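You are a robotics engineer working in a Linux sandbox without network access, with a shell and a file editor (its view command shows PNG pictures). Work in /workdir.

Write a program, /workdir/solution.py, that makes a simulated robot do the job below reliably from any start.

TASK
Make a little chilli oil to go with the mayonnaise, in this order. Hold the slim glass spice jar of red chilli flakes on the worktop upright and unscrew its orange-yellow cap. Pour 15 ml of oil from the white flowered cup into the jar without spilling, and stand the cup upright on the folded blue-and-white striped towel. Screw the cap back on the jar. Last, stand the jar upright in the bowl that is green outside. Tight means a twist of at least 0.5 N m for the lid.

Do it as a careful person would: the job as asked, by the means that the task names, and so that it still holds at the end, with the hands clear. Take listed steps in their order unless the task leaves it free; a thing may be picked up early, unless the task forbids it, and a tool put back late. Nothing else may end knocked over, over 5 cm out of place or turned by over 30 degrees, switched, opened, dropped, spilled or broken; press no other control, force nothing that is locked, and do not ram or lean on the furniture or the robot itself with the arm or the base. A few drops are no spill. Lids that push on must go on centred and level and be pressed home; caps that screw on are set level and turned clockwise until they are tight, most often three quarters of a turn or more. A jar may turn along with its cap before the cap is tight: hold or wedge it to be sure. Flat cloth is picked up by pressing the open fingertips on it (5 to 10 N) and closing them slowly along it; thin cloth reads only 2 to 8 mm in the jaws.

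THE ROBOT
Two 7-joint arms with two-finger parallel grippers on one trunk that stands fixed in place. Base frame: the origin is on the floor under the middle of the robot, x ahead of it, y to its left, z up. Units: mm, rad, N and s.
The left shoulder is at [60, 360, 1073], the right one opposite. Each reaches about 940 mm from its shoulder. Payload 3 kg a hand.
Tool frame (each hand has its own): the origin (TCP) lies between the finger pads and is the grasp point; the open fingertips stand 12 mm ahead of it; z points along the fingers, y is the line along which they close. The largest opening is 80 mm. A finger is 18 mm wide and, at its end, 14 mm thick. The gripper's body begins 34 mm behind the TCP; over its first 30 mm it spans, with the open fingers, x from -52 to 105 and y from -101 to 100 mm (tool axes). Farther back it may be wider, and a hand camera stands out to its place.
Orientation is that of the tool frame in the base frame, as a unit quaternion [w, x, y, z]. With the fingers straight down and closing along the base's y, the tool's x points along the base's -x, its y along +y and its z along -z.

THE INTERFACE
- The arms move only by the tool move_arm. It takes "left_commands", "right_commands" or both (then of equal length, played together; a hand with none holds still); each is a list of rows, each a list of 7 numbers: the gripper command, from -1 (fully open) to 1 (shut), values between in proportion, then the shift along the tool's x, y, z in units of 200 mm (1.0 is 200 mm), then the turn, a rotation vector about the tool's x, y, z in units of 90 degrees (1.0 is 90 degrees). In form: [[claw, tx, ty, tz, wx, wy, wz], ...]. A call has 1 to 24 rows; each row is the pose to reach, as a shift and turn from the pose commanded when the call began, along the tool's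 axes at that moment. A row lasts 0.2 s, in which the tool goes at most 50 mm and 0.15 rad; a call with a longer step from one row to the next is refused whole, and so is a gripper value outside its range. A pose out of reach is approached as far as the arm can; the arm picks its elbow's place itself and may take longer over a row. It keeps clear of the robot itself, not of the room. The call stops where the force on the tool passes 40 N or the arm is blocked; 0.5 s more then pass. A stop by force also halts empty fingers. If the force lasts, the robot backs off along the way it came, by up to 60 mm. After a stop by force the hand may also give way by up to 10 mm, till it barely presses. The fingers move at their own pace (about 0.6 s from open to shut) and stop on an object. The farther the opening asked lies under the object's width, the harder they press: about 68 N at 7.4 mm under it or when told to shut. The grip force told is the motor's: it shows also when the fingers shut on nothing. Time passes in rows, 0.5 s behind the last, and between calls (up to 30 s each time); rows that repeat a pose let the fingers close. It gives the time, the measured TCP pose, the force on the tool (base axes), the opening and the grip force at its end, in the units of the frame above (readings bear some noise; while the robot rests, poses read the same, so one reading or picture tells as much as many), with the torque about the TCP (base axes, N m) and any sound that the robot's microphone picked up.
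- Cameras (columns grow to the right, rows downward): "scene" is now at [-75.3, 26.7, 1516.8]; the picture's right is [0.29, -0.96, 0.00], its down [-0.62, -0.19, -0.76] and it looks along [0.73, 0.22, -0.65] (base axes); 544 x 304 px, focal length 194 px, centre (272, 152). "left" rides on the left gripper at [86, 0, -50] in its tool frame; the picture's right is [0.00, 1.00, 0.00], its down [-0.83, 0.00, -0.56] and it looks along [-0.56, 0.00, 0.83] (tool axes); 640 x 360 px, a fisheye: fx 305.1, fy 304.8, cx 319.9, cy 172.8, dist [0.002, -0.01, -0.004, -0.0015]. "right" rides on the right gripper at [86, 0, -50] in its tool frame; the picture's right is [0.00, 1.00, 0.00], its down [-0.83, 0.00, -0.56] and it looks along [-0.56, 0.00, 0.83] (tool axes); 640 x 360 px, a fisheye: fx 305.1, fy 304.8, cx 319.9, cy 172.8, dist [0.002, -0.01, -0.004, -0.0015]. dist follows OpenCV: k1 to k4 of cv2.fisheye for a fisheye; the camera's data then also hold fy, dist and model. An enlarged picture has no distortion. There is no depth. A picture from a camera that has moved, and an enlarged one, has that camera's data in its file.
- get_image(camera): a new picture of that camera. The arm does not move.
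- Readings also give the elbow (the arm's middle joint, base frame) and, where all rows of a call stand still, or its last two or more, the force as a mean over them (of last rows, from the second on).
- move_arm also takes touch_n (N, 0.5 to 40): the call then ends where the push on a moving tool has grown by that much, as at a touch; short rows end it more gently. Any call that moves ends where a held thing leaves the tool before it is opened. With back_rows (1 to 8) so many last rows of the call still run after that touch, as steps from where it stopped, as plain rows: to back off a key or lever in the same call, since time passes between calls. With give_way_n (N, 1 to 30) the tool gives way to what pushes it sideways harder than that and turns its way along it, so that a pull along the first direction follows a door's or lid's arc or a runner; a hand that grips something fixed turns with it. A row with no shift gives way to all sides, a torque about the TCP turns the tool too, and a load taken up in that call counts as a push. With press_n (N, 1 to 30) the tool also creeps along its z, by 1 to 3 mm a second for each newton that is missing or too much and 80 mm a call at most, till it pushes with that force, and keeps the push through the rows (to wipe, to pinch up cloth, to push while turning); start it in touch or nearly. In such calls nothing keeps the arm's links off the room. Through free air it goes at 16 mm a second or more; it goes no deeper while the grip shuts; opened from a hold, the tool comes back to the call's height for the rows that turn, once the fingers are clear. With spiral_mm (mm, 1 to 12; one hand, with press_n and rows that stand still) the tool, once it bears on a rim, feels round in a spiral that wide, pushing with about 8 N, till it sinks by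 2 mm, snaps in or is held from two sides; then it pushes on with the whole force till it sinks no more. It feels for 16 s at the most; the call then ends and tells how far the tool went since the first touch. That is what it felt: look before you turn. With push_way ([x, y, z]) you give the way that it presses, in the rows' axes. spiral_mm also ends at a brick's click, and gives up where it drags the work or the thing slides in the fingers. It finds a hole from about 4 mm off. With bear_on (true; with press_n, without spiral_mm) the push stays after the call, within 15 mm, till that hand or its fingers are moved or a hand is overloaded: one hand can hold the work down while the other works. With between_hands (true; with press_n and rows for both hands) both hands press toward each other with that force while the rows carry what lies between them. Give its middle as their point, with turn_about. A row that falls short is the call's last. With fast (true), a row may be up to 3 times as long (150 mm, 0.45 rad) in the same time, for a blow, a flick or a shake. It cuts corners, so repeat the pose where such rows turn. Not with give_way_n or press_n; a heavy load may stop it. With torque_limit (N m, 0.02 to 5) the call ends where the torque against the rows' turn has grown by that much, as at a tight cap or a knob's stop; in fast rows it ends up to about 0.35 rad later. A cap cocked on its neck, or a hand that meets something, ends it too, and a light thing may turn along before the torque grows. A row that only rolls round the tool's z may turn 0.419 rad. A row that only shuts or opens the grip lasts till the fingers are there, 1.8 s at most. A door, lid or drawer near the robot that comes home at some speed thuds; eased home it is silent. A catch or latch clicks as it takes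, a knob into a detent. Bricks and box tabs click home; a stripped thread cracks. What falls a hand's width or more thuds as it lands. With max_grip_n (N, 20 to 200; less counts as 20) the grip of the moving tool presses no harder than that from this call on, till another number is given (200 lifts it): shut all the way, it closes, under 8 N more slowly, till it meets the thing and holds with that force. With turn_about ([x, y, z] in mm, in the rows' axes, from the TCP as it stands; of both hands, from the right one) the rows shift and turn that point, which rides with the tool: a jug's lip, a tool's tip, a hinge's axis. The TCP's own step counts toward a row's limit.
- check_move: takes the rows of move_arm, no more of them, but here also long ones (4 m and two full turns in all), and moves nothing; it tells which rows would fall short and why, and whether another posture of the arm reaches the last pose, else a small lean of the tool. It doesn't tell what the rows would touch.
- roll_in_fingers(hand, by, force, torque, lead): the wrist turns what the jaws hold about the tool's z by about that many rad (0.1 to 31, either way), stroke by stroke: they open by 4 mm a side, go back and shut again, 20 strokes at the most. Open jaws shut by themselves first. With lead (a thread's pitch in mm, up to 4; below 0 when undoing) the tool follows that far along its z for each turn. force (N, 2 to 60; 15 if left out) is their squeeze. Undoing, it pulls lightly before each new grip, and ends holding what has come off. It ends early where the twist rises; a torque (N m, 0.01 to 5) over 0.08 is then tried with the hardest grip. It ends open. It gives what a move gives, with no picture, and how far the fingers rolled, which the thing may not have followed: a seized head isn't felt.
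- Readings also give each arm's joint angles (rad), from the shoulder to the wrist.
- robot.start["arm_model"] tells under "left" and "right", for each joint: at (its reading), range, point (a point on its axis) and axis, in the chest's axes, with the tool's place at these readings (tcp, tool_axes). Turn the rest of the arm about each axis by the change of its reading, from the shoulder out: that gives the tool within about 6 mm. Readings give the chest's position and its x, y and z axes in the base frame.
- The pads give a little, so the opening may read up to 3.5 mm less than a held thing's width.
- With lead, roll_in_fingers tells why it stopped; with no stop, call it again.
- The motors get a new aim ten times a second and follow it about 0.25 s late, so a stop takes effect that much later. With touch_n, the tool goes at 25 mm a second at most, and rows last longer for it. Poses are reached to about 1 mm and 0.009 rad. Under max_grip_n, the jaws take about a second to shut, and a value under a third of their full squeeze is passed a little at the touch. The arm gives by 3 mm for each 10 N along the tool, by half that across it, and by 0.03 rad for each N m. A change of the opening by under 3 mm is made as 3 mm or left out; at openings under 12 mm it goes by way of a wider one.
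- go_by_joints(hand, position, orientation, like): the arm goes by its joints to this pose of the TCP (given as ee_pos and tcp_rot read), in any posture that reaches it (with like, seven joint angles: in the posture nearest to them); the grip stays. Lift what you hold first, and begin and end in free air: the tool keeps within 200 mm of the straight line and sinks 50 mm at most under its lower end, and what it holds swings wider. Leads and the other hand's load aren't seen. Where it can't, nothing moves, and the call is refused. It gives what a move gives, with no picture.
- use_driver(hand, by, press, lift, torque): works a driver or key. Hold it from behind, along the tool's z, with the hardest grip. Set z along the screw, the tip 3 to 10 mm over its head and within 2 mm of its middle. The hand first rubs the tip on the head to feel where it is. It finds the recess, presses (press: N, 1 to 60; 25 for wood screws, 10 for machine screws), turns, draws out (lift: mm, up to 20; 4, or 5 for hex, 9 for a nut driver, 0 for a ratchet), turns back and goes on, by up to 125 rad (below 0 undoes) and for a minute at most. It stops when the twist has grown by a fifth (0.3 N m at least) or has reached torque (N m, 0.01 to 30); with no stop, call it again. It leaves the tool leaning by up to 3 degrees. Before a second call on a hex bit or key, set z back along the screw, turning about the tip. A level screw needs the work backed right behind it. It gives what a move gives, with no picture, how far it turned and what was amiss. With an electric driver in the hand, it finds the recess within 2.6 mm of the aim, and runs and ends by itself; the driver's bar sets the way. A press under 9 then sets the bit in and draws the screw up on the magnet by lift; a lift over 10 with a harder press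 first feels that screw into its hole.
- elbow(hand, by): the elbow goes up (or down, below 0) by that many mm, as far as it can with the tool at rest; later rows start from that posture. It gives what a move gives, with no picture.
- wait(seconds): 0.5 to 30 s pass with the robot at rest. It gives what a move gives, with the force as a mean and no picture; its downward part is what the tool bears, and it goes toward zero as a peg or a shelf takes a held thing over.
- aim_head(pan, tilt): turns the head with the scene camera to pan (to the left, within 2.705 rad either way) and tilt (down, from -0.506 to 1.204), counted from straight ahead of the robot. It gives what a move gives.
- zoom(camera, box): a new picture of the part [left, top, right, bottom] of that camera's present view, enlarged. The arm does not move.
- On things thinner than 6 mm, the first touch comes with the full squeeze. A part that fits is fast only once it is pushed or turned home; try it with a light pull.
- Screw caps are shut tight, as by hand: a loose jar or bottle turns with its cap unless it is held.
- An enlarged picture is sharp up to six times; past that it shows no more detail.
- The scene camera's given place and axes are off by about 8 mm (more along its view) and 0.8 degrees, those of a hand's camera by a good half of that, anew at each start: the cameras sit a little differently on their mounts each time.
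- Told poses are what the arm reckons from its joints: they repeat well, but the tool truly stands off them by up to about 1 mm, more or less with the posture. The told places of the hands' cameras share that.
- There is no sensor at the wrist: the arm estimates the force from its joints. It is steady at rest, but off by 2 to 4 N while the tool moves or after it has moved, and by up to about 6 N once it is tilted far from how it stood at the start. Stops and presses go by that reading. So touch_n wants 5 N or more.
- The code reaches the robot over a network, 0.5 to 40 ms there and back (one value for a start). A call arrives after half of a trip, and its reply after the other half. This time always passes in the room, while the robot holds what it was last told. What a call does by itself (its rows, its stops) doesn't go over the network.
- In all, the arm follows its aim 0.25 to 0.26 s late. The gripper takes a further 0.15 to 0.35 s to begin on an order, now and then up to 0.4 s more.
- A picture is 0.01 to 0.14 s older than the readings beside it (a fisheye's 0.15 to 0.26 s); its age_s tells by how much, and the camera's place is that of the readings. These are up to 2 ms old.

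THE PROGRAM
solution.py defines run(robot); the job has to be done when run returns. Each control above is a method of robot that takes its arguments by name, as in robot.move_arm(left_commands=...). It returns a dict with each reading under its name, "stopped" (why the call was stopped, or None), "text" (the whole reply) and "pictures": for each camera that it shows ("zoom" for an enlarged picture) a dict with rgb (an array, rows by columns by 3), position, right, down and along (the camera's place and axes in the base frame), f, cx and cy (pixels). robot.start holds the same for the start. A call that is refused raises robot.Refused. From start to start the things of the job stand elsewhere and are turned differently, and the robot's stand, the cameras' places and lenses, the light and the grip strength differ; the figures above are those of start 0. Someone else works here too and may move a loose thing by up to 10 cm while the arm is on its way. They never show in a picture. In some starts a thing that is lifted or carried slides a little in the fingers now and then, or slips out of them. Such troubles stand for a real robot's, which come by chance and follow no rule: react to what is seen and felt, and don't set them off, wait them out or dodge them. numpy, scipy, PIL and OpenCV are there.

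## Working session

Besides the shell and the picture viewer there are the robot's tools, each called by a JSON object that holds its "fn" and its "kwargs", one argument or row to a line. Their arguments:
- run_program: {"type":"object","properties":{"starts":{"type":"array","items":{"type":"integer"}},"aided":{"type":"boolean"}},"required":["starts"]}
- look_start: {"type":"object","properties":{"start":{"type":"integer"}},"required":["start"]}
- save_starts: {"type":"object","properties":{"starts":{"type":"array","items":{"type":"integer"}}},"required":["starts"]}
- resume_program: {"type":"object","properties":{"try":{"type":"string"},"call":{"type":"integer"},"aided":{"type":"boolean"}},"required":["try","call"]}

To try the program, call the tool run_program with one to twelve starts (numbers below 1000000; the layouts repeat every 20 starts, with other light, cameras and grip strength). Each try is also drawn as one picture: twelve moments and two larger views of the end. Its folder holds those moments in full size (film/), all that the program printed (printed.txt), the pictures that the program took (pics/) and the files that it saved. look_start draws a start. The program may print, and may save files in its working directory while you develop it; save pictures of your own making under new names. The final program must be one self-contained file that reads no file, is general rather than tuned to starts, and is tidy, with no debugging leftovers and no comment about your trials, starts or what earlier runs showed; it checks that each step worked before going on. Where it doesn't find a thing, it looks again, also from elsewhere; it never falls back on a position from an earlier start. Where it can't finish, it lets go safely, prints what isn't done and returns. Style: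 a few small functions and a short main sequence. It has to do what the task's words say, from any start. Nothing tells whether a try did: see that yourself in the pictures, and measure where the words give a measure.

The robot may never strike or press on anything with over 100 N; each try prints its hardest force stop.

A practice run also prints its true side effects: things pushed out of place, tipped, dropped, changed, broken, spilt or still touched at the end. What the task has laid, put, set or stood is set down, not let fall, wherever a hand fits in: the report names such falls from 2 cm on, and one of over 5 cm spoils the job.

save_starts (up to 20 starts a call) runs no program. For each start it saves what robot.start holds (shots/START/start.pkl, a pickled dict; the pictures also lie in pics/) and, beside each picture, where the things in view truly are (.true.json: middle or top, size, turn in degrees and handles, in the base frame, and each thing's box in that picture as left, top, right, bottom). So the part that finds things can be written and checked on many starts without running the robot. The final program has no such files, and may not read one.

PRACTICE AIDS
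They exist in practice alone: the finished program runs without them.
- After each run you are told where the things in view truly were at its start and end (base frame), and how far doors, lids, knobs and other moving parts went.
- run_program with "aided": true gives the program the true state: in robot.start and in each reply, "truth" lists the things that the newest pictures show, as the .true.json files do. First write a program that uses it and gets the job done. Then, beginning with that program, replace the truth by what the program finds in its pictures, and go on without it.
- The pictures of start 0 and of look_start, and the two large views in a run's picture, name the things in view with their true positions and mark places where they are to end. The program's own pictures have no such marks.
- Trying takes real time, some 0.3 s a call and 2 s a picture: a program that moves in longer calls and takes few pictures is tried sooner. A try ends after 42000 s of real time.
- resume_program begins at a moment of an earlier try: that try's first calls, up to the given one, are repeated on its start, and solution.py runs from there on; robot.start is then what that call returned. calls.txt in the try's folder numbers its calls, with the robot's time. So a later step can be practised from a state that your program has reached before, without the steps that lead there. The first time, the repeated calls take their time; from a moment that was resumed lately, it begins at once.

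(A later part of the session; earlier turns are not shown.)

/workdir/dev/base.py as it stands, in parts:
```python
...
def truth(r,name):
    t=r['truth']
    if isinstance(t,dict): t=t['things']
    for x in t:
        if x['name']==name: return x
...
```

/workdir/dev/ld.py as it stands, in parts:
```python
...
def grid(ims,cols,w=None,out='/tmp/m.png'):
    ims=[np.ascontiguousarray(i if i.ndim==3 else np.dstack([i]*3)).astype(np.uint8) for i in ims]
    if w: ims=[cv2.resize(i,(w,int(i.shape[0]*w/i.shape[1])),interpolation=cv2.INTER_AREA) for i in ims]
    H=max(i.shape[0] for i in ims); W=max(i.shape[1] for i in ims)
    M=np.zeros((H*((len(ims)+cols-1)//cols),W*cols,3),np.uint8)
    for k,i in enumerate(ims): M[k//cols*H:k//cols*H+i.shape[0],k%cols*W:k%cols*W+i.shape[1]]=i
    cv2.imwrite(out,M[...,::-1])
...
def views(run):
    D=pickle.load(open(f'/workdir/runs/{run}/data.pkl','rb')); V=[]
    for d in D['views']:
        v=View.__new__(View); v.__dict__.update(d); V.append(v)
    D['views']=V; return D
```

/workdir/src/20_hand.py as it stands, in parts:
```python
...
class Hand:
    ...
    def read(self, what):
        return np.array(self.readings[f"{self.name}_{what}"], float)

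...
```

```bash
cd /workdir; cat src/60_pour.py src/90_main.py; cat dev/hooks.py dev/build.sh dev/lg.sh
```

```text
# ---------------------------------------------------------------- the oil

DOSE = 15.0                             # ml
ML_PER_MM = 3.25                        # of the oil's depth in the cup
CUP_DEPTH, BRIM = 82.5, 1.25            # the oil stops running when it stands this high over the lip
POURING_LEAN, POURING_GRIP = 44, 12     # the fingers take the cup this far under its rim
CUP_VIEW = [165, 50, 475, 360]          # the part of the hand's picture that shows the held cup


def tilt_for(depth, brim):
    """The tilt at which oil that deep in the upright cup stands so high over the lip."""
    tilts, x = np.radians(np.arange(85, 10, -0.5))[:, None], np.linspace(-CUP_BORE, CUP_BORE, 200)
    depths = np.maximum(CUP_DEPTH - (CUP_BORE - x) * np.tan(tilts) + brim / np.cos(tilts), 0)
    return np.interp(depth, np.average(depths, 1, np.sqrt(CUP_BORE ** 2 - x ** 2)), np.degrees(tilts[:, 0]))


class HeldCup:
    """The cup in the left hand, as the hand's camera sees it. It must still stand when this is made."""

    def __init__(self, hand, rim):
        self.hand = hand
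        self.upright = standing = hand.pose[4]          # the hand's lean at which the cup is upright
        self.rim = hand.axes.T @ (rim - hand.place)     # the rim's middle, in tool axes
        self.skew = 0.0                                 # how far the camera sees an upright cup lean
        self.gauge()
        self.skew, self.upright = standing - self.upright, standing

    def axes(self):
        """Toward the lip, sideways and toward the cup's floor."""
        return attitude(self.hand.pose[3], self.hand.pose[4] - self.upright)

    def match_rim(self, view, near):
        """Places that the rim's middle may have slid to, and how well the picture shows it at each."""
        middles = near + lattice(np.arange(-8, 8.1, 0.25), np.arange(-1, 1.1, 0.5), np.arange(-4, 9, 0.5)) @ self.axes().T
        rims = np.array([ring(CUP_BORE, n=40), ring(CUP_RADIUS, n=40)]) @ self.axes().T
        return middles, view.follows(middles[:, None, None] + rims).mean((1, 2))

    def gauge(self):
        """Measure how the upright cup sits in the fingers, and how deep its oil is."""
        self.hand.call("wait", seconds=4)
        view = self.hand.look_closely(CUP_VIEW)
        middles, scores = self.match_rim(view, self.hand.place + self.hand.axes @ self.rim)
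        rim, rim_share = fit_circle(view, middles[scores.argmax()], self.axes(), CUP_BORE, 6)
        oil, oil_share = fit_circle(view, rim + OVER_OIL * self.axes()[:, 2], np.eye(3), CUP_BORE, 30)
        if rim_share < 0.3 or oil_share < 0.5:
            raise Trouble("the oil cannot be gauged")
        yaw, lean = self.hand.pose[3:]
        self.upright = lean + self.skew - np.degrees(np.arctan2((oil - rim) @ heading(yaw), (rim - oil)[2]))
        self.rim = self.hand.axes.T @ (rim - self.hand.place)
        self.seen = view.axes.T @ (middles[scores.argmax()] - view.origin)
        self.depth = CUP_DEPTH - np.linalg.norm(oil - rim)

    def has_slid(self):
        view = self.hand.look_closely(CUP_VIEW)
        before = view.origin + view.axes @ self.seen
        middles, scores = self.match_rim(view, before)
        return scores.max() > scores[np.linalg.norm(middles - before, axis=1) < 0.8].max() + 0.1

    def pose(self, mouth, yaw, tilt, back=0.0):
        """The hand's pose for this tilt: the lip as near the mouth's middle as the cup's wall lets it."""
        c, s = np.cos(np.radians(tilt)), np.sin(np.radians(tilt))
        rise = min((2.5 + (NECK_RADIUS - 3) * c) / max(s, 0.1), 12)
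        short = NECK_RADIUS + (2.5 - rise * s) / c + max(0, 8 - tilt / 4) + back
        rim = at(mouth, TOP + JAR_HEIGHT + rise) - short * heading(yaw) - CUP_RADIUS * attitude(yaw, -tilt)[:, 0]
        return np.r_[rim - attitude(yaw, self.upright - tilt) @ self.rim, yaw, self.upright - tilt]

    def tip(self, mouth, yaw, keep):
        """Tilt slowly till only this depth of oil can stay, let it run, and come upright again."""
        brink, last = tilt_for(self.depth, -2), tilt_for(keep, BRIM)
        tilt = 0.0
        try:
            for _ in range(40):
                quick = tilt < brink - 1
                goal = min(tilt + 20, brink) if quick else min(tilt + 1, (tilt + last) / 2 + 0.15)
                tilts = np.linspace(tilt, goal, 12 if quick else 6)[1:]
                steady = self.hand.follow([self.pose(mouth, yaw, t, max(0, 15 - t / 2)) for t in tilts])
                tilt = self.upright - self.hand.pose[4]
                if not steady:
                    raise Trouble("the arm cannot tilt the cup")
                if self.has_slid():
                    return
                if tilt > last - 0.15:
                    return self.hand.call("wait", seconds=5)
        finally:
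            self.hand.follow([self.pose(mouth, yaw, t) for t in np.linspace(tilt, max(tilt - 12, 0), 5)[1:]])
            self.hand.call("wait", seconds=1.5)
            self.hand.follow([self.pose(mouth, yaw, t, max(0, 15 - t / 2)) for t in np.linspace(max(tilt - 12, 0), 0, 22)])


def pouring_poses(mouth, yaw):
    """Roughly where the hand is before, during and at the end of a pour."""
    return [posed(mouth - back * heading(yaw), TOP + height, yaw, POURING_LEAN - tilt)
            for back, height, tilt in ((110, 98, 0), (62, 98, 0), (25, 130, 55), (8, 143, 78))]


def ways_to_pour(kitchen, place, handle, mouth):
    """Poses that take the cup at this place with its handle toward the wrist, each with the yaw to pour at."""
    bulks = kitchen.others(kitchen.cup, kitchen.jar)
    options = [(yaw, wrap(handle + 180 + off - yaw), off) for yaw in (235, 60) for off in (0, 20, -20, 40, -40)]
    for yaw, turn, _ in sorted(options, key=lambda option: abs(option[1]) + abs(option[2]) / 2):
        pose, pouring = posed(place, place[2] - POURING_GRIP, yaw + turn, POURING_LEAN), pouring_poses(mouth, yaw)
        if (abs(turn) < 80 and room([pose, backed(pose, 60)], [*bulks, *kitchen.jar.bulk(mouth)]) > 10
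                and room(pouring, bulks) > 10 and kitchen.left.can(backed(pose, 60), pose, raised(pose, LIFT), *pouring)):
            yield pose, yaw


def move_cup_aside(kitchen, mouth, poses):
    """Stand the cup clear of these poses, and so that the left hand can take it to pour."""
    cup = kitchen.cup
    spots = [at(spot, TOP + CUP_HEIGHT) for spot in kitchen.bare_spots(55, (380, 800), (-300, 330))
             if apart(spot, mouth) > 165 and gap(spot, kitchen.others(cup)) > cup.radius + 30
             and room(poses, [(spot, cup.radius, TOP + CUP_HEIGHT)]) > 20]
    spots.sort(key=lambda spot: apart(spot, cup.place) + 4 * max(apart(spot, kitchen.left.shoulder) - 700, 0))
    for spot in spots[:40]:
        handles = [handle for handle in (30, 60, 90) if any(ways_to_pour(kitchen, spot, handle, mouth))]
        if handles:
            cup.handle += shift(kitchen, cup, spot, [wrap(handle - cup.handle) for handle in handles])
            return
    raise Trouble("there is no free place for the cup")


def take_cup(kitchen):
    """Take the cup as for pouring; if it stands wrong for that, move it first. Returns the yaw to pour at."""
    cup, jar = kitchen.cup, kitchen.jar
    for again in (False, True):
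        if again:
            move_cup_aside(kitchen, jar.place, [posed(jar.place, CLEAR, 0, 0)])
        for pose, yaw in ways_to_pour(kitchen, cup.place, cup.handle, jar.place):
            take(kitchen.left, cup, pose)
            return yaw
    raise Trouble("the left hand cannot take the cup")


def towel_is_under(hand, towel):
    """The held cup hides much of the towel: its stripes must show ahead of the cup, and nowhere far from it."""
    view = hand.look()
    stripes = ndimage.binary_opening(view.mask("blue"), np.ones((2, 2)))
    reach = apart(view.on_level(np.argwhere(stripes)[:, ::-1], towel.place[2]), towel.place)
    return np.sum(reach < 75) > 100 and np.mean(reach > towel.radius + 20) < 0.05


# ---------------------------------------------------------------- the job
# Each step can be taken up again from wherever a mishap has left the things.

def open_jar(kitchen):
    if kitchen.jar.state == "tight":
        clear_work_spot(kitchen)
    if kitchen.jar.state != "open":
        grip_jar_and_cap(kitchen, STROKE)
        kitchen.jar.state = "loose"
        unscrew(kitchen.right)
        clear_hands(kitchen)
        lay_cap_down(kitchen)


def pour_oil(kitchen):
    hand, cup, jar = kitchen.left, kitchen.cup, kitchen.jar
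    yaw = take_cup(kitchen)
    held = HeldCup(hand, cup.place)
    kitchen.oil_to_keep = kitchen.oil_to_keep or held.depth - DOSE / ML_PER_MM
    start, beside = raised(hand.pose, LIFT), held.pose(jar.place, yaw, 0, back=50)
    carry(hand, cup, [start, *kitchen.way(cup, start, beside)])
    for _ in range(6):
        held.gauge()
        if (held.depth - kitchen.oil_to_keep) * ML_PER_MM < 2:
            return carry(hand, cup, [held.pose(jar.place, yaw, 0, back=50)])
        carry(hand, cup, [held.pose(jar.place, yaw, 0, back=15)])
        before = jar.place
        if not jar.spot([hand.look()]) or apart(jar.place, before) > 10:
            raise Trouble("the jar is not where it was")
        held.tip(jar.place, yaw, kitchen.oil_to_keep)
    raise Trouble("the oil does not run")


def stand_cup_on_towel(kitchen):
    hand, cup, towel = kitchen.left, kitchen.cup, kitchen.towel
    if not hand.trail:
        if apart(cup.place, towel.place) < 40:
            return
        take_cup(kitchen)
        carry(hand, cup, [raised(hand.pose, LIFT)])
    start, rim = hand.pose, towel.place + CUP_HEIGHT * UP
    handle = cup.handle - hand.trail[0][3]
    ends = [posed(rim, rim[2] - POURING_GRIP, start[3] + turn, start[4]) for turn in (0, -30, 30, -60, 60, -90, 90)]
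    ends.sort(key=lambda end: -min(room(kitchen.work_poses, cup.bulk(rim, end[3] + handle)), 15))
    end = next((end for end in ends if room([end, backed(end, 60)], kitchen.others(cup)) > 10
                and hand.can(start, raised(end, LIFT), end, backed(end, 60))), None)
    if end is None:
        raise Trouble("the cup cannot be brought to the towel")
    carry(hand, cup, [*kitchen.way(cup, start, raised(end, LIFT - TOWEL_HEIGHT))[:-1], raised(end, LIFT)])
    if not towel_is_under(hand, towel):
        raise Trouble("the towel is not where it was")
    set_down(hand, end)
    let_go(hand)
    cup.handle = end[3] + handle
    confirm(hand, cup, rim)


def shut_jar(kitchen):
    if kitchen.jar.state == "open":
        put_cap_on(kitchen)
    grip_jar_and_cap(kitchen, -STROKE)
    turn = tighten(kitchen.right, kitchen.left)
    clear_hands(kitchen)
    if turn < 170:
        open_jar(kitchen)
        raise Trouble("the cap sat askew")
    kitchen.jar.state = "tight"


def stand_jar_in_bowl(kitchen):
    jar, bowl = kitchen.jar, kitchen.bowl
    if apart(jar.place, bowl.place) < 30:
        return
    over = BOWL_HEIGHT + 18 - BOWL_FLOOR
    hand, start, end = take_from_above(kitchen, jar, TOP + GRIP_CAP, at(bowl.place, TOP + BOWL_FLOOR + GRIP_CAP), lift=over)
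    beside = posed(bowl.place + 125 * unit(at(start, 0) - at(end, 0)), start[2] + LIFT, *end[3:])
    carry(hand, jar, [raised(start, LIFT), *kitchen.way(jar, raised(start, LIFT), beside),
                      raised(beside, end[2] + over - beside[2]), raised(end, over)])
    before = bowl.place
    if not bowl.spot([hand.look()]):
        raise Trouble("the bowl is not where it was")
    end = moved(end, bowl.place - before)
    carry(hand, jar, [raised(end, over), raised(end, 25)])
    set_down(hand, end)
    let_go(hand)
    confirm(hand, jar, bowl.place)


def persist(kitchen, step, tries=8):
    """Do a step; after a mishap let go, look at everything again and take it up anew. True once it is done."""
    for attempt in range(tries):
        try:
            if attempt:
                kitchen.survey()
                if kitchen.jar.state == "fallen":
                    stand_jar_up(kitchen)
            step(kitchen)
            return True
        except (Trouble, ValueError) as trouble:
            print(f"{step.__name__}: {trouble}")
            with suppress(Trouble):
                clear_hands(kitchen)
    return False


def run(robot):
    kitchen = Kitchen(robot)
    steps = [Kitchen.survey, open_jar, pour_oil, stand_cup_on_towel, shut_jar, stand_jar_in_bowl]
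    while steps and persist(kitchen, steps[0]):
        steps.pop(0)
    print("Not done: " + ", ".join(step.__name__.replace("_", " ") for step in steps) if steps else "All done.")


# ================= dev hooks
import pickle,time,traceback,zlib
def true_places(T):
    T={t['name']:t for t in T}; o={}
    if 'flowered cup' in T: c=T['flowered cup']; o['cup']=np.array(c['centre'])-2.7*heading(c['yaw'])-12.2*heading(c['yaw']+90); o['handle']=c['yaw']+57.5
    for k,n in (('jar','chilli flakes jar'),('towel','folded tea towel'),('bowl','green bowl'),('cap','lid'),('scale','kitchen scale')):
        if n in T: o[k]=np.array(T[n]['centre']); o[k+'_rot']=(T[n].get('yaw'),T[n].get('tilt'))
    return o,T
DEV={'views':[],'truth':[],'seen':{}}
LOG=open('log.txt','w')
def log(*a): print(*a,file=LOG,flush=True)
np.set_printoptions(precision=1,suppress=True,linewidth=200)
_call=Hand.call
def _mycall(h,tool,**a):
    r=_call(h,tool,**a)
    if 'truth' in r and r.get('pictures'): DEV['truth']=r['truth']; DEV['seen'].update(true_places(r['truth'])[0])
    if tool in('move_arm','wait'):
        st=[f.name for f in traceback.extract_stack()][-6:-1]
        log(f"{h.readings['clock']:.1f}",h.name[0],'/'.join(n for n in st if n not in('follow','move','run','_mycall')),h.pose.round(1),'op',h.read('opening'),'F',h.read('wrist_force'),'Mz',h.read('moment')[2],'q',np.degrees(h.read('joint angles')).round().astype(int),{k:v for k,v in a.items() if 'commands' not in k} or '',('STOP '+str(r['stopped'])) if r['stopped'] else '',[l for l in r['text'].split('\n') if ":" not in l[:22] and l.strip() and "joints allow" not in l] or '')
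    return r
Hand.call=_mycall
def rec(h,v):
    T=true_places(h.readings.get('truth',[]))[0]
    DEV['views'].append(dict(v.__dict__,tcp=h.place,tool=h.axes,lens=h.lens,hand=h.name,truth=T,opening=h.read('opening'),step=DEV.get('step'),clock=h.readings['clock'],tag=[f.name for f in traceback.extract_stack()][-4])); v.tool=h.axes; v.hand=h.name; log('  view',len(DEV['views'])-1,{k:T[k] for k in('cap','cap_rot','jar','jar_rot','cup') if k in T}); return v
_look=Hand.look; Hand.look=lambda h:rec(h,_look(h))
_lc=Hand.look_closely; Hand.look_closely=lambda h,b:rec(h,_lc(h,b))
_spot=Thing.spot
def _myspot(t,views):
    r=_spot(t,views); T=true_places(DEV['truth'])[0] if len(views)==1 else DEV['seen']
    e=(t.place[:3]-T[t.name])@attitude(bearing(views[0].tool[:,1])+90,0) if r and t.name in T else None
    log('  spot',t.name,len(views),t.place if r else 'NOT',getattr(t,'state',getattr(t,'handle','')),'' if e is None else f'err {e[0]:.1f} {e[1]:.1f}')
    return r
Thing.spot=_myspot
_g=HeldCup.gauge
def _myg(c): _g(c); log('  gauge depth %.2f upright %.2f'%(c.depth,c.upright),c.rim); DEV.setdefault('depths',[]).append(round(float(c.depth),2))
HeldCup.gauge=_myg
_p=persist
def persist(k,step,tries=8):
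    DEV['step']=step.__name__; log('=====',step.__name__); DEV['k']=k
    try:
        if 'before' in DEV: DEV['before'](k,step.__name__)
        ok=_p(k,step,tries)
    except Exception as e:
        print('CRASH',repr(e),[(f.name,f.lineno) for f in traceback.extract_tb(e.__traceback__)][1:]); ok=False
    if not ok or step.__name__=='stand_jar_in_bowl':
        print('t',round(k.left.readings['clock']),'depths',DEV.get('depths')); dump()
    return ok
def dump(): pickle.dump({a:b for a,b in DEV.items() if a not in('k','before')},open('data.pkl','wb'))
_call2=Hand.call
def _sounds(h,tool,**a):
    r=_call2(h,tool,**a)
    for l in r['text'].split('\n'):
        if any(w in l for w in('sound','heard','microphone','thud','crack','click')): log('  SOUND',l); print('SOUND',round(h.readings['clock']),l[:80])
    return r
Hand.call=_sounds
_call3=Hand.call
def _leant(h,tool,**a):
    r=_call3(h,tool,**a)
    for l in r['text'].split('\n'):
        if 'leant' in l: print('LEANT',round(h.readings['clock']),l[:70])
    return r
Hand.call=_leant
#!/bin/bash
# usage: dev/build.sh [extra files...]  -> solution.py
cd /workdir; cat src/[0-9]*.py "$@" > solution.py; python3 -m py_compile solution.py
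#!/bin/bash
# lg.sh RUN STEP FROM TO [width]
sed -n "/===== $2/,\$p" runs/$1/log.txt | grep -v "^  view\|park/\|/park" | sed 's/persist\///g; s/take_from_above/tfa/; s/STOP stopped in/STOP/; s/the force on the tool changed.*/touch/; s/; the commanded.*//; s/([a-z]* hand)://; s/  */ /g; s/\[ /[/g' | sed -n "$3,$4p" | cut -c1-${5:-150}
```

```bash
cd /workdir; dev/lg.sh 041_start184 stand_jar_in_bowl 1 40 200; cat runs/041_start184/printed.txt | head -20; ls runs/041_start184 runs/041_start184/film
```

```text
===== stand_jar_in_bowl
511.8 r travel/_leant/_sounds [603.1 -45.1 1089.8 210.1 -0.1] op 79.9 F [-1.1 -1.3 2.6] Mz 0.01 q [12 14 20 99 -5 68 3] 
512.9 r travel/_leant/_sounds [603.2 -45.1 1056.5 210. 0.1] op 79.9 F [-0.3 -0.9 1.4] Mz -0.04 q [12 15 20 102 -6 64 4] 
 spot jar 1 [604.4 -44.7 994. ] tight err -1.4 -0.4
514.1 r tfa/take/grip/_leant/_sounds [603.2 -45.1 1056.6 210. 0.1] op 53.0 F [-0.4 -0.9 1.4] Mz -0.03 q [12 15 20 102 -6 64 4] 
515.2 r travel/_leant/_sounds [604.3 -45.2 1055.3 210. 0.1] op 53.0 F [-1. -1.4 1.4] Mz 0.0 q [12 16 20 101 -6 64 4] 
516.6 r take/_leant/_sounds [604.1 -44.6 1031.3 210. -0.3] op 53.0 F [0.7 -1.6 1.3] Mz 0.1 q [12 17 20 104 -6 61 4] 
518.9 r take/_leant/_sounds [604.5 -44.6 995.7 210.1 0.2] op 53.0 F [0.1 -0.2 2.3] Mz 0.02 q [12 19 19 105 -7 57 5] {'touch_n': 12} 
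520.5 r tfa/take/grip/_leant/_sounds [604.6 -44.6 995.8 210.4 0.2] op 38.9 F [0.4 -0.6 2.1] Mz -0.01 q [12 19 19 105 -7 57 4] 
522.3 r carry/_leant/_sounds [604.1 -44.2 1020.9 210.1 0.1] op 38.9 F [0. -0.6 -0.3] Mz -0.13 q [12 17 19 104 -7 60 5] 
526.0 r carry/_leant/_sounds [656.5 -185.2 1021.5 185.2 -0. ] op 38.6 F [-0.8 -0.4 -0.3] Mz -0.08 q [5 15 12 106 -3 59 14] 
528.3 r carry/_leant/_sounds [656.4 -184.2 1081.7 185.2 -0. ] op 38.6 F [0.6 -0.7 -2.9] Mz -0.19 q [5 13 12 101 -3 67 13] 
531.6 r carry/_leant/_sounds [700.2 -301.4 1082.6 185. 0.1] op 38.6 F [0.6 -0.3 -1. ] Mz -0.1 q [-1 16 8 95 -3 69 2] 
 spot bowl 1 [702.8 -297.4 968. ] err -0.0 2.7
533.1 r carry/_leant/_sounds [702.9 -297.3 1082.1 185. -0. ] op 38.6 F [1.1 -1.3 -0.2] Mz 0.07 q [-1 17 8 95 -2 69 2] 
535.3 r carry/_leant/_sounds [703.3 -297.3 1029. 185.6 -0. ] op 38.6 F [-1.1 -1.4 0.5] Mz 0.01 q [-1 19 7 99 -3 62 2] 
537.0 r set_down/_leant/_sounds [702.9 -297.6 1008.5 185. -0. ] op 38.6 F [-1.8 -0.7 -0.4] Mz 0.03 q [-1 20 7 101 -3 59 2] {'touch_n': 10} 
539.4 r set_down/_leant/_sounds [703. -297.3 1003.9 185. -0. ] op 38.6 F [-1.2 -0.3 2. ] Mz 0.13 q [-1 21 7 101 -3 59 2] {'touch_n': 6} STOP row 10 touch
540.5 r stand_jar_in_bowl/let_go/grip/_leant/_sounds [702.9 -297.2 1003.7 185. 0.1] op 52.8 F [-1.6 -0.3 1. ] Mz 0.12 q [-1 21 7 101 -3 59 2] 
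542.3 r let_go/_leant/_sounds [703.7 -297.8 1063.3 185. -0. ] op 52.8 F [-0.3 -1.5 -3.1] Mz 0.0 q [-1 18 7 96 -2 66 2] 
543.4 r stand_jar_in_bowl/let_go/grip/_leant/_sounds [703.7 -297.8 1063.8 185. -0. ] op 79.7 F [-0.2 -1.6 -3.1] Mz 0.02 q [-1 18 7 96 -2 66 2] 
 spot jar 1 NOT tight 
544.7 r travel/_leant/_sounds [703.7 -297.8 1090.5 185. 0. ] op 79.7 F [-0.2 -0.5 0. ] Mz -0.11 q [-1 17 7 93 -3 70 2] 
 SOUND heard: thud
546.0 r travel/_leant/_sounds [726.8 -294.3 1129.7 185.5 -0.1] op 79.7 F [-0.8 -1.6 -0.5] Mz -0.09 q [0 21 7 82 -3 77 1] 
 spot jar 1 NOT tight 
549.0 r travel/_leant/_sounds [420.5 -400.4 1220.8 179.9 0.1] op 79.7 F [-0.2 -0.9 1.6] Mz 0.08 q [-6 -35 0 130 0 85 -6] 
550.1 l travel/_leant/_sounds [420. 400.4 1220.1 179.8 0.1] op 79.9 F [1.4 -0.9 -2.7] Mz 0.13 q [-4 -35 -1 130 -1 85 -6] 
552.7 r travel/_leant/_sounds [539.2 -189.7 1219.2 180.2 29.8] op 79.7 F [-2.5 -1.2 -0.2] Mz -0.06 q [3 12 15 80 6 117 20] 
554.8 l travel/_leant/_sounds [540.2 260.8 1220. 180.2 29.8] op 79.9 F [1.3 -0.9 -2.1] Mz 0.09 q [2 8 8 84 5 117 11] 
556.8 r travel/_leant/_sounds [609.6 -119.9 1220.6 180.2 8.1] op 79.7 F [-0.4 -1.5 0.6] Mz 0.0 q [9 14 17 77 -1 96 25] 
558.8 l travel/_leant/_sounds [640.3 209.8 1219.9 180.2 4.2] op 79.9 F [0.5 -1.5 -1.5] Mz -0.04 q [5 11 10 82 -1 92 16] 
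561.7 r travel/_leant/_sounds [419.7 -399.2 1219.1 180. 0. ] op 79.7 F [1.4 -0.6 0.8] Mz -0.04 q [-4 -35 -2 131 -1 85 -5] 
564.5 l travel/_leant/_sounds [420.2 400.1 1219.5 179.8 -0.2] op 79.9 F [1.5 -1. -2.4] Mz -0.01 q [-3 -36 -3 131 -1 85 -5] 
 spot jar 4 [697.5 -235.9 994. ] tight err 6.4 34.1
 spot jar 4 [697.5 -235.9 994. ] tight err 6.4 34.1
 spot cap 4 NOT 
 spot towel 4 [785.5 426.8 917. ] err 11.5 -4.1
 spot cup 4 [785. 430.6 1002. ] 155.08068847332368 err 3.5 5.9
 spot bowl 4 [698.3 -296.2 968. ] err 4.7 3.8
SOUND 545 heard: thud
stand_jar_in_bowl: the jar does not stand where it was put
stand_jar_in_bowl: the fingers missed the jar
stand_jar_in_bowl: the cap is nowhere to be seen
stand_jar_in_bowl: the cap is nowhere to be seen
stand_jar_in_bowl: the cap is nowhere to be seen
stand_jar_in_bowl: the fallen jar is out of reach
stand_jar_in_bowl: the fallen jar is out of reach
stand_jar_in_bowl: the fallen jar is out of reach
t 908 depths [22.8, 22.83, 18.01]
Not done: stand jar in bowl
runs/041_start184:
calls.txt
data.pkl
film
film.png
log.txt
pics
printed.txt
solution.py

runs/041_start184/film:
00_0s.png
01_38s.png
02_67s.png
03_106s.png
04_161s.png
05_232s.png
06_288s.png
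07_403s.png
08_555s.png
09_722s.png
10_803s.png
11_908s.png
```

```bash
cd /workdir; cat > /tmp/a.py <<'E'
exec(open('dev/ld.py').read())
V=views('041_start184')['views']
idx=[i for i,v in enumerate(V) if v['step']=='stand_jar_in_bowl'][:6]
for i in idx: print(i,V[i]['clock'],V[i]['tag'],V[i]['hand'],V[i]['tcp'],V[i]['opening'],{k:V[i]['truth'].get(k) for k in('jar','jar_rot','cap','cap_rot','bowl')})
grid([V[i]['rgb'] for i in idx[:4]],2,640)
E
python3 /tmp/a.py
```

```text
Traceback (most recent call last):
  File "/tmp/a.py", line 3, in <module>
    idx=[i for i,v in enumerate(V) if v['step']=='stand_jar_in_bowl'][:6]
                                      ~^^^^^^^^
TypeError: 'View' object is not subscriptable
```

```bash
cd /workdir; cat dev/ld.py; cat > /tmp/a.py <<'E'
exec(open('dev/ld.py').read())
V=views('041_start184')['views']
idx=[i for i,v in enumerate(V) if v.step=='stand_jar_in_bowl'][:6]
for i in idx: print(i,V[i].clock,V[i].tag,V[i].hand,V[i].tcp,V[i].opening,{k:V[i].truth.get(k) for k in('jar','jar_rot','cap','cap_rot','bowl')})
grid([V[i].rgb for i in idx[:4]],2,640)
E
python3 /tmp/a.py
```

```text
import pickle,glob,sys,time,numpy as np,cv2
for f in sorted(glob.glob('/workdir/src/[0-9]*.py')): exec(open(f).read())
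np.set_printoptions(precision=2, suppress=True, linewidth=200)
def padcal(V,P0=np.array([0,46,2.])):
    v=V[0]
    B=np.max([p.rgb.max(2)/np.percentile(p.rgb.max(2)[:,120:520],85) for p in V],0)
    bl=blobs(ndimage.binary_opening(B<0.45,np.ones((7,7))),500)
    A=[];b=[]
    for side in (-1,1):
        pad=P0*[1,side,1]
        u=v.pixels(v.tcp+v.tool@pad)
        p=min(bl,key=lambda p:np.linalg.norm(p.mean(0)-u))
        d=unit(v.rays(p).mean(0)@v.tool)
        M=np.eye(3)-np.outer(d,d); A.append(M); b.append(M@pad)
    return np.linalg.lstsq(np.vstack(A),np.hstack(b),rcond=None)[0]-[86,0,-50]
def data(s,run='008',P0=None):
    D=pickle.load(open(f'/workdir/runs/{run}_start{s}/data.pkl','rb'))
    for k,d in D['views'].items():
        v=View.__new__(View); v.__dict__.update(d); D['views'][k]=v
    if P0 is not None:
        for h,names in (('L',['sL','jarL','cupL']),('R',['sR','cupR'])):
            lens=padcal([D['views'][n] for n in names if n in D['views']],P0)
            for n,v in D['views'].items():
                if h in n: v.origin=v.origin+v.tool@lens
    return D
S8=[0,3,4,5,7,9,12,13,17,18]
def grid(ims,cols,w=None,out='/tmp/m.png'):
    ims=[np.ascontiguousarray(i if i.ndim==3 else np.dstack([i]*3)).astype(np.uint8) for i in ims]
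    if w: ims=[cv2.resize(i,(w,int(i.shape[0]*w/i.shape[1])),interpolation=cv2.INTER_AREA) for i in ims]
    H=max(i.shape[0] for i in ims); W=max(i.shape[1] for i in ims)
    M=np.zeros((H*((len(ims)+cols-1)//cols),W*cols,3),np.uint8)
    for k,i in enumerate(ims): M[k//cols*H:k//cols*H+i.shape[0],k%cols*W:k%cols*W+i.shape[1]]=i
    cv2.imwrite(out,M[...,::-1])
def draw(im,v,P,col=(255,0,255),k=1):
    for u in v.pixels(P).reshape(-1,2): cv2.circle(im,(int(round((u[0]+.5)*k-.5)),int(round((u[1]+.5)*k-.5))),1,col,-1)
def views(run):
    D=pickle.load(open(f'/workdir/runs/{run}/data.pkl','rb')); V=[]
    for d in D['views']:
        v=View.__new__(View); v.__dict__.update(d); V.append(v)
    D['views']=V; return D
41 512.9 sight right [ 603.2  -45.1 1056.5] 79.9 {'jar': array([603., -45., 950.]), 'jar_rot': (74.0, 0), 'cap': array([603., -45., 995.]), 'cap_rot': (-160.0, 0), 'bowl': array([ 703., -300.,  934.])}
42 531.6 persist right [ 700.2 -301.4 1082.6] 38.6 {'jar': array([ 699., -302., 1037.]), 'jar_rot': (49.0, 1), 'cap': array([ 699., -302., 1081.]), 'cap_rot': (174.0, 1), 'bowl': array([ 703., -300.,  934.])}
43 543.4 confirm right [ 703.7 -297.8 1063.8] 79.7 {'jar': array([ 704., -318., 1018.]), 'jar_rot': (49.0, 1), 'cap': array([ 704., -319., 1063.]), 'cap_rot': (174.0, 1), 'bowl': array([ 703., -300.,  934.])}
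44 546.0 confirm right [ 726.8 -294.3 1129.7] 79.7 {'jar': array([ 704., -270.,  956.]), 'jar_rot': (43.0, 46), 'cap': array([ 703., -238.,  987.]), 'cap_rot': (-180.0, 46), 'bowl': array([ 703., -300.,  934.])}
45 552.7 persist right [ 539.2 -189.7 1219.2] 79.7 {'jar': array([ 704., -270.,  956.]), 'jar_rot': (43.0, 46), 'cap': array([ 703., -238.,  987.]), 'cap_rot': (-180.0, 46), 'bowl': array([ 703., -300.,  934.])}
46 554.8 persist left [ 540.2  260.8 1220. ] 79.9 {'jar': array([ 704., -270.,  956.]), 'jar_rot': (43.0, 46), 'cap': array([ 703., -238.,  987.]), 'cap_rot': (-180.0, 46), 'bowl': array([ 703., -300.,  934.])}
```

View /tmp/m.png

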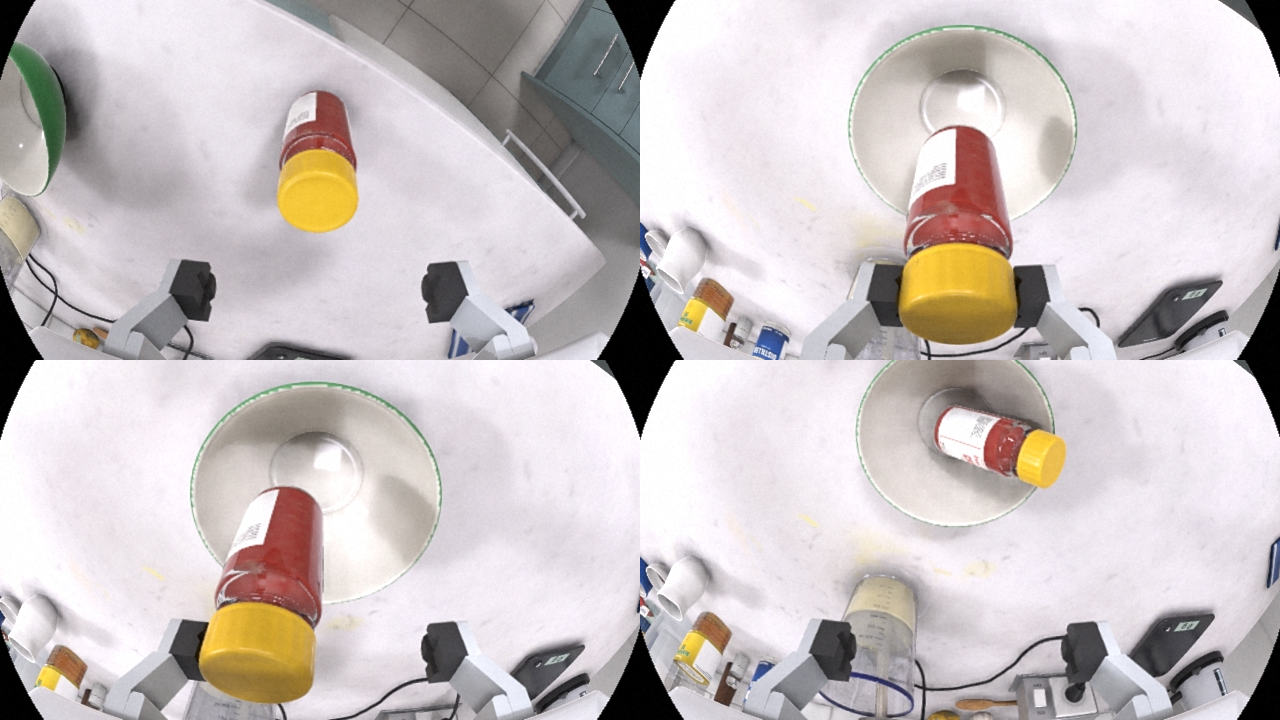

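```bash
cd /workdir; dev/lg.sh 035_start175 stand_jar_in_bowl 1 26 170; ls -d runs/03[6-9]* runs/040*; cat dev/t_cling.py; for r in runs/038* runs/039*; do echo $r; cut -c1-170 $r/log.txt | head -30; done
```

```text
===== stand_jar_in_bowl
518.4 r sight/travel/_sounds [594. 39.2 1091. 216.6 -0. ] op 80.0 F [0.4 0.5 0.2] Mz -0.08 q [-11 35 63 86 -32 78 18] 
519.5 r sight/travel/_sounds [591.7 39.2 1056.2 217.1 -0.2] op 80.0 F [0.2 -0.3 1.3] Mz -0.11 q [-12 37 63 90 -34 74 19] 
 spot jar 1 [592.2 41.4 994. ] tight err -0.4 0.1
521.0 r stand_jar_in_bowl/tfa/take/grip/_sounds [591.6 39.2 1056.2 217.1 -0.2] op 53.0 F [0.2 -0.4 1.4] Mz -0.11 q [-12 37 63 90 -34 74 19] 
522.2 r take/travel/_sounds [592.2 42.2 1056.1 216.8 0.2] op 53.0 F [0.2 -0.9 1.2] Mz -0.14 q [-11 37 63 89 -34 74 20] 
523.5 r tfa/take/_sounds [592.6 40.7 1031.3 216.7 0.1] op 53.0 F [0.1 -0.5 2. ] Mz -0.06 q [-11 38 62 92 -35 72 20] 
525.9 r tfa/take/_sounds [592.3 41.9 995.7 217. -0.1] op 53.0 F [0.7 -0.4 2. ] Mz -0.11 q [-10 40 59 94 -37 67 21] {'touch_n': 12} 
527.5 r stand_jar_in_bowl/tfa/take/grip/_sounds [592.2 41.8 995.5 217. -0.1] op 38.8 F [0.6 -0.5 1.9] Mz -0.11 q [-10 40 59 94 -37 67 21] 
529.3 r stand_jar_in_bowl/carry/_sounds [592.1 41.2 1021.3 217. -0.1] op 38.8 F [0.7 -0.5 -1.8] Mz -0.08 q [-10 38 60 93 -35 70 20] 
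534.6 r stand_jar_in_bowl/carry/_sounds [470.8 -213.1 1021. 185.4 -0. ] op 38.8 F [0. 0.6 -1.6] Mz -0.06 q [-98 31 120 142 -31 59 38] 
536.0 r stand_jar_in_bowl/carry/_sounds [462.2 -229.3 1020.4 182.7 -0. ] op 38.8 F [0.8 1.1 -0.9] Mz -0.14 q [-102 33 122 144 -33 60 41] 
538.3 r stand_jar_in_bowl/carry/_sounds [462.9 -229.2 1082.7 182.7 -0. ] op 38.8 F [-0.2 0.4 -2. ] Mz -0.01 q [-103 37 128 138 -30 70 40] 
541.7 r stand_jar_in_bowl/carry/_sounds [408.8 -341.8 1081.8 183.2 -0. ] op 38.6 F [0.5 -0.4 -0.5] Mz -0.09 q [-120 56 133 149 -38 79 34] 
 spot bowl 1 [410.6 -346.8 968. ] err 1.5 -0.7
543.4 r stand_jar_in_bowl/carry/_sounds [411.2 -346.6 1081.9 182.6 -0. ] op 38.6 F [0.1 -0.2 -0.8] Mz -0.13 q [-120 56 132 148 -39 79 34] 
545.6 r stand_jar_in_bowl/carry/_sounds [410.4 -347.3 1029.1 183.2 0.1] op 38.6 F [-0.9 -0.2 -0.9] Mz -0.11 q [-121 54 127 154 -43 72 34] 
547.3 r stand_jar_in_bowl/set_down/_sounds [410.2 -347. 1009.5 182.7 0.1] op 38.6 F [-1. -0.1 -1.1] Mz -0.09 q [-120 53 124 155 -45 69 35] {'touch_n': 10} 
549.6 r stand_jar_in_bowl/set_down/_sounds [410.6 -346.3 1003. 182.7 0.2] op 38.6 F [-1.4 -1.3 0.6] Mz -0.08 q [-120 52 123 156 -45 68 35] {'touch_n': 6} STOP row 9 touch
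550.8 r stand_jar_in_bowl/let_go/grip/_sounds [410.6 -346.2 1002.9 183.2 0.2] op 52.6 F [-1.6 -1.3 0.2] Mz -0.1 q [-120 52 123 156 -45 68 35] 
552.7 r stand_jar_in_bowl/let_go/_sounds [410.8 -346.3 1062.4 183.2 -0.3] op 52.6 F [0.1 -0.1 -2.6] Mz -0.08 q [-120 56 130 151 -41 77 34] 
553.9 r stand_jar_in_bowl/let_go/grip/_sounds [410.8 -346.3 1062.8 183.2 -0.3] op 79.6 F [0.1 0. -2.6] Mz -0.05 q [-120 56 130 151 -41 77 34] 
 spot jar 1 NOT tight 
555.2 r shows_near/travel/_sounds [411. -346.9 1089.8 183.2 -0.3] op 79.6 F [0.6 -0.8 -1.8] Mz -0.08 q [-120 57 133 148 -39 81 34] 
556.6 r shows_near/travel/_sounds [435.3 -345.5 1130. 182.2 -0. ] op 79.6 F [0.9 -0.7 -1.1] Mz -0.13 q [-117 52 133 139 -35 84 33] 
 spot jar 1 NOT tight 
runs/036_start164
runs/037_start164
runs/038_start175
runs/039_start175
runs/040_start175

def run(robot):
    np.set_printoptions(precision=1,suppress=True)
    k=hands(robot); h=k.right
    def show(tag):
        r=h.call('get_image',camera='right'); T={t['name']:t for t in r['truth']}
        j=T['chilli flakes jar']; print(tag,h.pose.round(1),h.read('opening'),j['centre'],j.get('tilt'),j['yaw'],h.read('grip_force'))
    show('start')
    for n in(25,40,200,200):
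        h.grip(0,max_grip_n=n); show('shut%d'%n); h.call('wait',seconds=8); h.grip(60); show('open')
runs/038_start175
runs/039_start175cut: runs/038_start175/log.txt: No such file or directory
cut: runs/039_start175/log.txt: No such file or directory
```

```bash
cd /workdir; for r in runs/03[1-5]_* runs/041_* runs/025_*; do [ -f $r/log.txt ] || continue; echo -n "$(basename $r) "; sed -n '/===== stand_jar_in_bowl/,$p' $r/log.txt | grep -v "^  " | grep "grip\|carry\|set_down" | head -13 | grep -o "op [0-9.]*" | cut -c4- | tr '\n' ' '; echo; done; cat runs/038_start175/printed.txt runs/039_start175/printed.txt runs/040_start175/printed.txt
```

```text
031_start100 52.8 39.2 39.2 38.8 38.8 38.8 38.8 38.8 38.8 38.8 38.8 52.8 79.6 
031_start118 
031_start120 52.8 39.2 39.2 39.2 39.2 39.2 39.2 39.2 39.2 39.2 52.8 80.0 
031_start140 53.0 38.9 38.9 38.9 38.9 38.9 38.9 38.9 38.9 38.9 52.9 79.9 
031_start142 52.9 39.2 39.2 39.2 39.2 39.2 39.2 39.2 39.2 39.2 53.2 79.9 
031_start144 52.9 39.2 39.2 39.2 39.2 39.2 39.2 39.2 39.2 39.2 53.3 79.9 
031_start147 52.9 39.2 39.2 39.2 39.2 39.2 39.2 39.2 39.2 39.2 53.2 79.9 
031_start149 53.0 39.1 39.1 39.1 39.1 39.1 39.1 39.1 39.1 39.1 39.1 53.0 79.9 
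031_start151 53.0 39.0 39.0 39.0 39.0 39.0 39.0 39.0 39.0 39.0 53.0 80.0 
031_start157 53.0 39.2 39.2 39.2 39.2 39.2 39.2 39.2 39.2 39.2 39.2 53.2 80.0 
032_start118 
033_start118 
034_start160 52.9 38.4 38.4 38.4 38.4 38.4 38.4 38.4 38.4 38.4 52.4 80.1 
034_start161 53.0 39.2 39.2 39.2 39.2 39.2 39.2 39.2 39.2 39.2 39.2 53.2 80.0 
034_start163 53.0 39.0 39.0 10.0 0.0 14.0 80.0 53.0 39.0 39.0 39.0 39.0 39.0 
034_start165 52.5 38.7 38.7 38.7 38.7 38.7 38.7 38.7 38.7 38.7 38.7 52.8 79.8 
034_start166 53.1 38.9 38.9 38.9 38.9 38.8 38.8 38.8 38.8 38.8 38.8 52.8 79.8 
034_start168 53.0 39.0 39.0 39.0 39.0 39.0 39.0 39.0 39.0 39.0 39.0 53.0 80.0 
034_start169 53.0 39.1 39.1 39.1 39.1 39.1 39.1 39.1 39.1 39.1 39.1 53.0 80.0 
034_start178 53.0 39.0 39.0 39.0 39.0 39.0 39.0 39.0 39.0 39.0 39.0 53.0 80.0 
035_start162 52.5 38.7 38.7 38.7 38.7 38.7 38.7 38.7 38.7 38.7 52.6 79.7 
035_start164 
035_start167 53.0 39.2 39.2 39.2 39.2 39.2 39.2 39.2 39.2 39.2 53.2 80.0 
035_start170 52.5 38.8 38.8 38.8 38.8 38.8 38.8 38.8 38.8 38.8 38.8 52.8 80.1 
035_start171 52.9 38.9 38.9 38.9 38.9 38.9 38.9 38.9 38.9 38.9 52.9 79.9 
035_start172 53.1 39.1 39.1 39.1 39.1 39.1 39.1 39.1 39.1 39.1 39.1 53.1 79.9 
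035_start173 52.8 39.2 39.2 39.2 39.2 39.2 39.2 39.2 39.2 39.2 39.2 52.8 80.0 
035_start174 53.0 39.1 39.1 39.1 39.1 39.1 39.1 39.1 39.1 39.1 39.1 53.0 80.1 
035_start175 53.0 38.8 38.8 38.8 38.8 38.8 38.6 38.6 38.6 38.6 38.6 52.6 79.6 
035_start176 52.5 38.7 38.7 38.7 38.7 38.7 38.7 38.7 38.7 38.7 38.7 52.8 79.7 
035_start177 52.9 38.9 38.9 38.9 38.9 38.9 38.9 38.9 38.9 38.9 38.9 52.9 79.9 
035_start179 52.6 39.0 39.0 39.0 39.0 39.0 39.0 39.0 39.0 39.0 39.0 53.0 80.0 
041_start181 53.0 38.8 38.8 38.8 38.8 38.8 38.8 38.8 38.8 38.8 38.8 53.0 79.9 
041_start184 53.0 38.9 38.9 38.6 38.6 38.6 38.6 38.6 38.6 38.6 52.8 79.7 52.8 
041_start188 52.9 39.1 39.1 39.1 39.1 39.1 39.1 39.1 39.1 39.1 39.1 53.1 79.9 
041_start190 52.6 39.0 39.0 39.0 39.0 39.0 39.0 39.0 39.0 39.0 39.0 53.0 80.0 
041_start193 53.1 38.9 38.9 38.9 38.9 38.9 38.9 38.9 38.9 38.9 38.9 53.1 79.9 
041_start195 53.0 38.9 38.9 38.9 38.9 38.9 38.9 38.9 38.9 38.9 38.9 52.9 79.9 
041_start196 52.8 38.8 38.8 0.4 0.0 14.1 80.2 52.8 38.8 38.8 38.8 38.8 38.8 
041_start198 52.7 38.9 38.9 38.7 38.7 38.7 38.7 38.7 38.7 38.7 38.7 52.7 79.7 
025_start100 
025_start102 52.9 38.6 38.6 38.6 38.6 38.6 38.6 38.6 38.6 38.6 52.7 79.6 
025_start112 53.0 39.0 39.0 0.0 14.0 79.8 52.8 39.0 39.0 39.0 39.0 39.0 39.0 
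025_start118 
025_start120 
025_start123 53.0 38.9 38.9 38.9 38.9 38.9 38.9 38.9 38.9 38.9 38.9 52.9 79.9 
025_start125 53.0 38.8 38.8 38.8 38.8 38.8 38.8 38.8 38.8 38.8 52.7 79.6 
025_start126 52.9 39.2 39.2 39.2 39.2 39.2 39.2 39.2 39.2 39.2 39.2 53.2 79.9 
025_start128 53.0 39.0 39.0 39.0 39.0 39.0 39.0 39.0 39.0 39.0 53.0 80.0 
025_start133 52.9 38.9 38.9 38.9 38.9 38.9 38.9 38.9 38.9 52.9 79.8 52.9 38.9 
025_start134 52.9 39.1 39.1 39.1 39.1 39.1 39.1 39.1 39.1 39.1 39.1 53.1 80.0 
025_start136 52.9 39.2 39.2 38.9 38.9 38.9 38.9 38.9 38.9 38.9 38.9 52.9 79.9 
start [ 4.1060e+02 -3.4630e+02  1.0032e+03  1.8270e+02  2.0000e-01] 38.6 [410.0, -346.0, 958.0] 0 [-1.4 -1.3  0.6]
53 [ 4.1040e+02 -3.4630e+02  1.0031e+03  1.8320e+02 -3.0000e-01] 52.6 [411.0, -352.0, 958.0] 1 [-1.2 -1.1  0. ]
80 [ 4.1040e+02 -3.4610e+02  1.0031e+03  1.8320e+02 -3.0000e-01] 79.6 [412.0, -364.0, 959.0] 3 [-1.1 -0.3  0.3]
shut [ 4.1040e+02 -3.4640e+02  1.0032e+03  1.8320e+02 -2.0000e-01] 38.6 [410.0, -346.0, 958.0] 1 [-0.9 -0.7  0.1]
70 [ 4.1040e+02 -3.4640e+02  1.0031e+03  1.8320e+02 -2.0000e-01] 69.6 [411.0, -361.0, 958.0] 1 [-0.8 -0.6  0. ]
down [ 4.1170e+02 -3.4670e+02  1.0031e+03  1.8260e+02  3.0000e-01] 69.6 [412.0, -361.0, 958.0] 1 [ 0.  -1.   0.3]
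80 [ 4.1090e+02 -3.4660e+02  1.0032e+03  1.8260e+02  2.0000e-01] 79.6 [411.0, -364.0, 959.0] 4 [ 0.   0.2 -0.1]
up12 [ 4.1060e+02 -3.4570e+02  1.0143e+03  1.8260e+02  2.0000e-01] 79.6 [411.0, -365.0, 969.0] 1 [ 0.2 -1.  -2.4]
53 [ 410.3 -346.2 1003.1  183.2   -0.2] 52.6 [411.0, -352.0, 958.0] 1 142.0 [-1.3 -1.   0.6]
down3 [ 411.3 -346.5 1003.   182.8    0.2] 52.6 [411.0, -352.0, 958.0] 1 142.0 [-1.7 -1.2  6.9]
down6 [ 411.5 -346.3 1003.   182.5    0.2] 52.6 [411.0, -352.0, 958.0] 1 142.0 [-3.4 -2.1 20. ]
down9 [ 412.6 -347.  1002.9  182.3   -0.1] 52.6 [413.0, -354.0, 958.0] 0 141.0 [ 0.4 -1.3  4.4]
80 [ 412.8 -346.9 1002.4  182.3    0. ] 79.6 [413.0, -364.0, 959.0] 4 141.0 [ 0.  -0.1  3.3]
up8 [ 410.1 -345.5 1010.5  182.7   -0. ] 79.6 [411.0, -365.0, 966.0] 1 142.0 [ 0.6 -0.6 -2.6]
lean8 [ 412.1 -346.3 1003.3  182.9    7.6] 52.8 [406.0, -351.0, 960.0] 8 142.0 [ 3.1 -1.9  7.7]
lean-8 [ 408.2 -346.7 1002.6  182.6   -6.1] 52.8 [411.0, -350.0, 959.0] 6 142.0 [-4.8 -1.9 15.6]
turn [ 411.2 -347.4 1002.1  212.6    0.7] 52.8 [411.0, -350.0, 959.0] 6 172.0 [-0.5 -3.3 23.5]
up8 [ 409.5 -345.6 1003.   183.1    0.2] 52.6 [410.0, -349.0, 959.0] 5 142.0 [ 2.3 -0.5  3.5]
start [592.1  42.1 995.7 217.   -0.1] 53.0 [592.0, 41.0, 950.0] 0 176.0 0.0
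shut25 [592.1  42.  995.7 217.   -0.1] 38.8 [592.0, 41.0, 950.0] 0 176.0 20.9
open [592.1  42.  995.7 217.   -0.1] 60.0 [592.0, 41.0, 950.0] 0 176.0 0.0
shut40 [592.2  41.9 995.7 217.   -0.1] 38.8 [592.0, 42.0, 950.0] 0 176.0 40.7
open [592.3  41.9 995.7 217.   -0.1] 60.0 [592.0, 41.0, 950.0] 0 176.0 0.0
shut200 [592.2  41.9 995.7 217.   -0.1] 38.8 [592.0, 42.0, 950.0] 0 176.0 67.8
open [592.3  41.9 995.7 217.   -0.1] 59.8 [592.0, 42.0, 950.0] 0 176.0 0.0
shut200 [592.3  41.9 995.7 217.   -0.1] 38.8 [592.0, 42.0, 950.0] 0 176.0 68.3
open [592.3  41.9 995.7 217.   -0.1] 59.8 [592.0, 42.0, 950.0] 0 177.0 0.0
```

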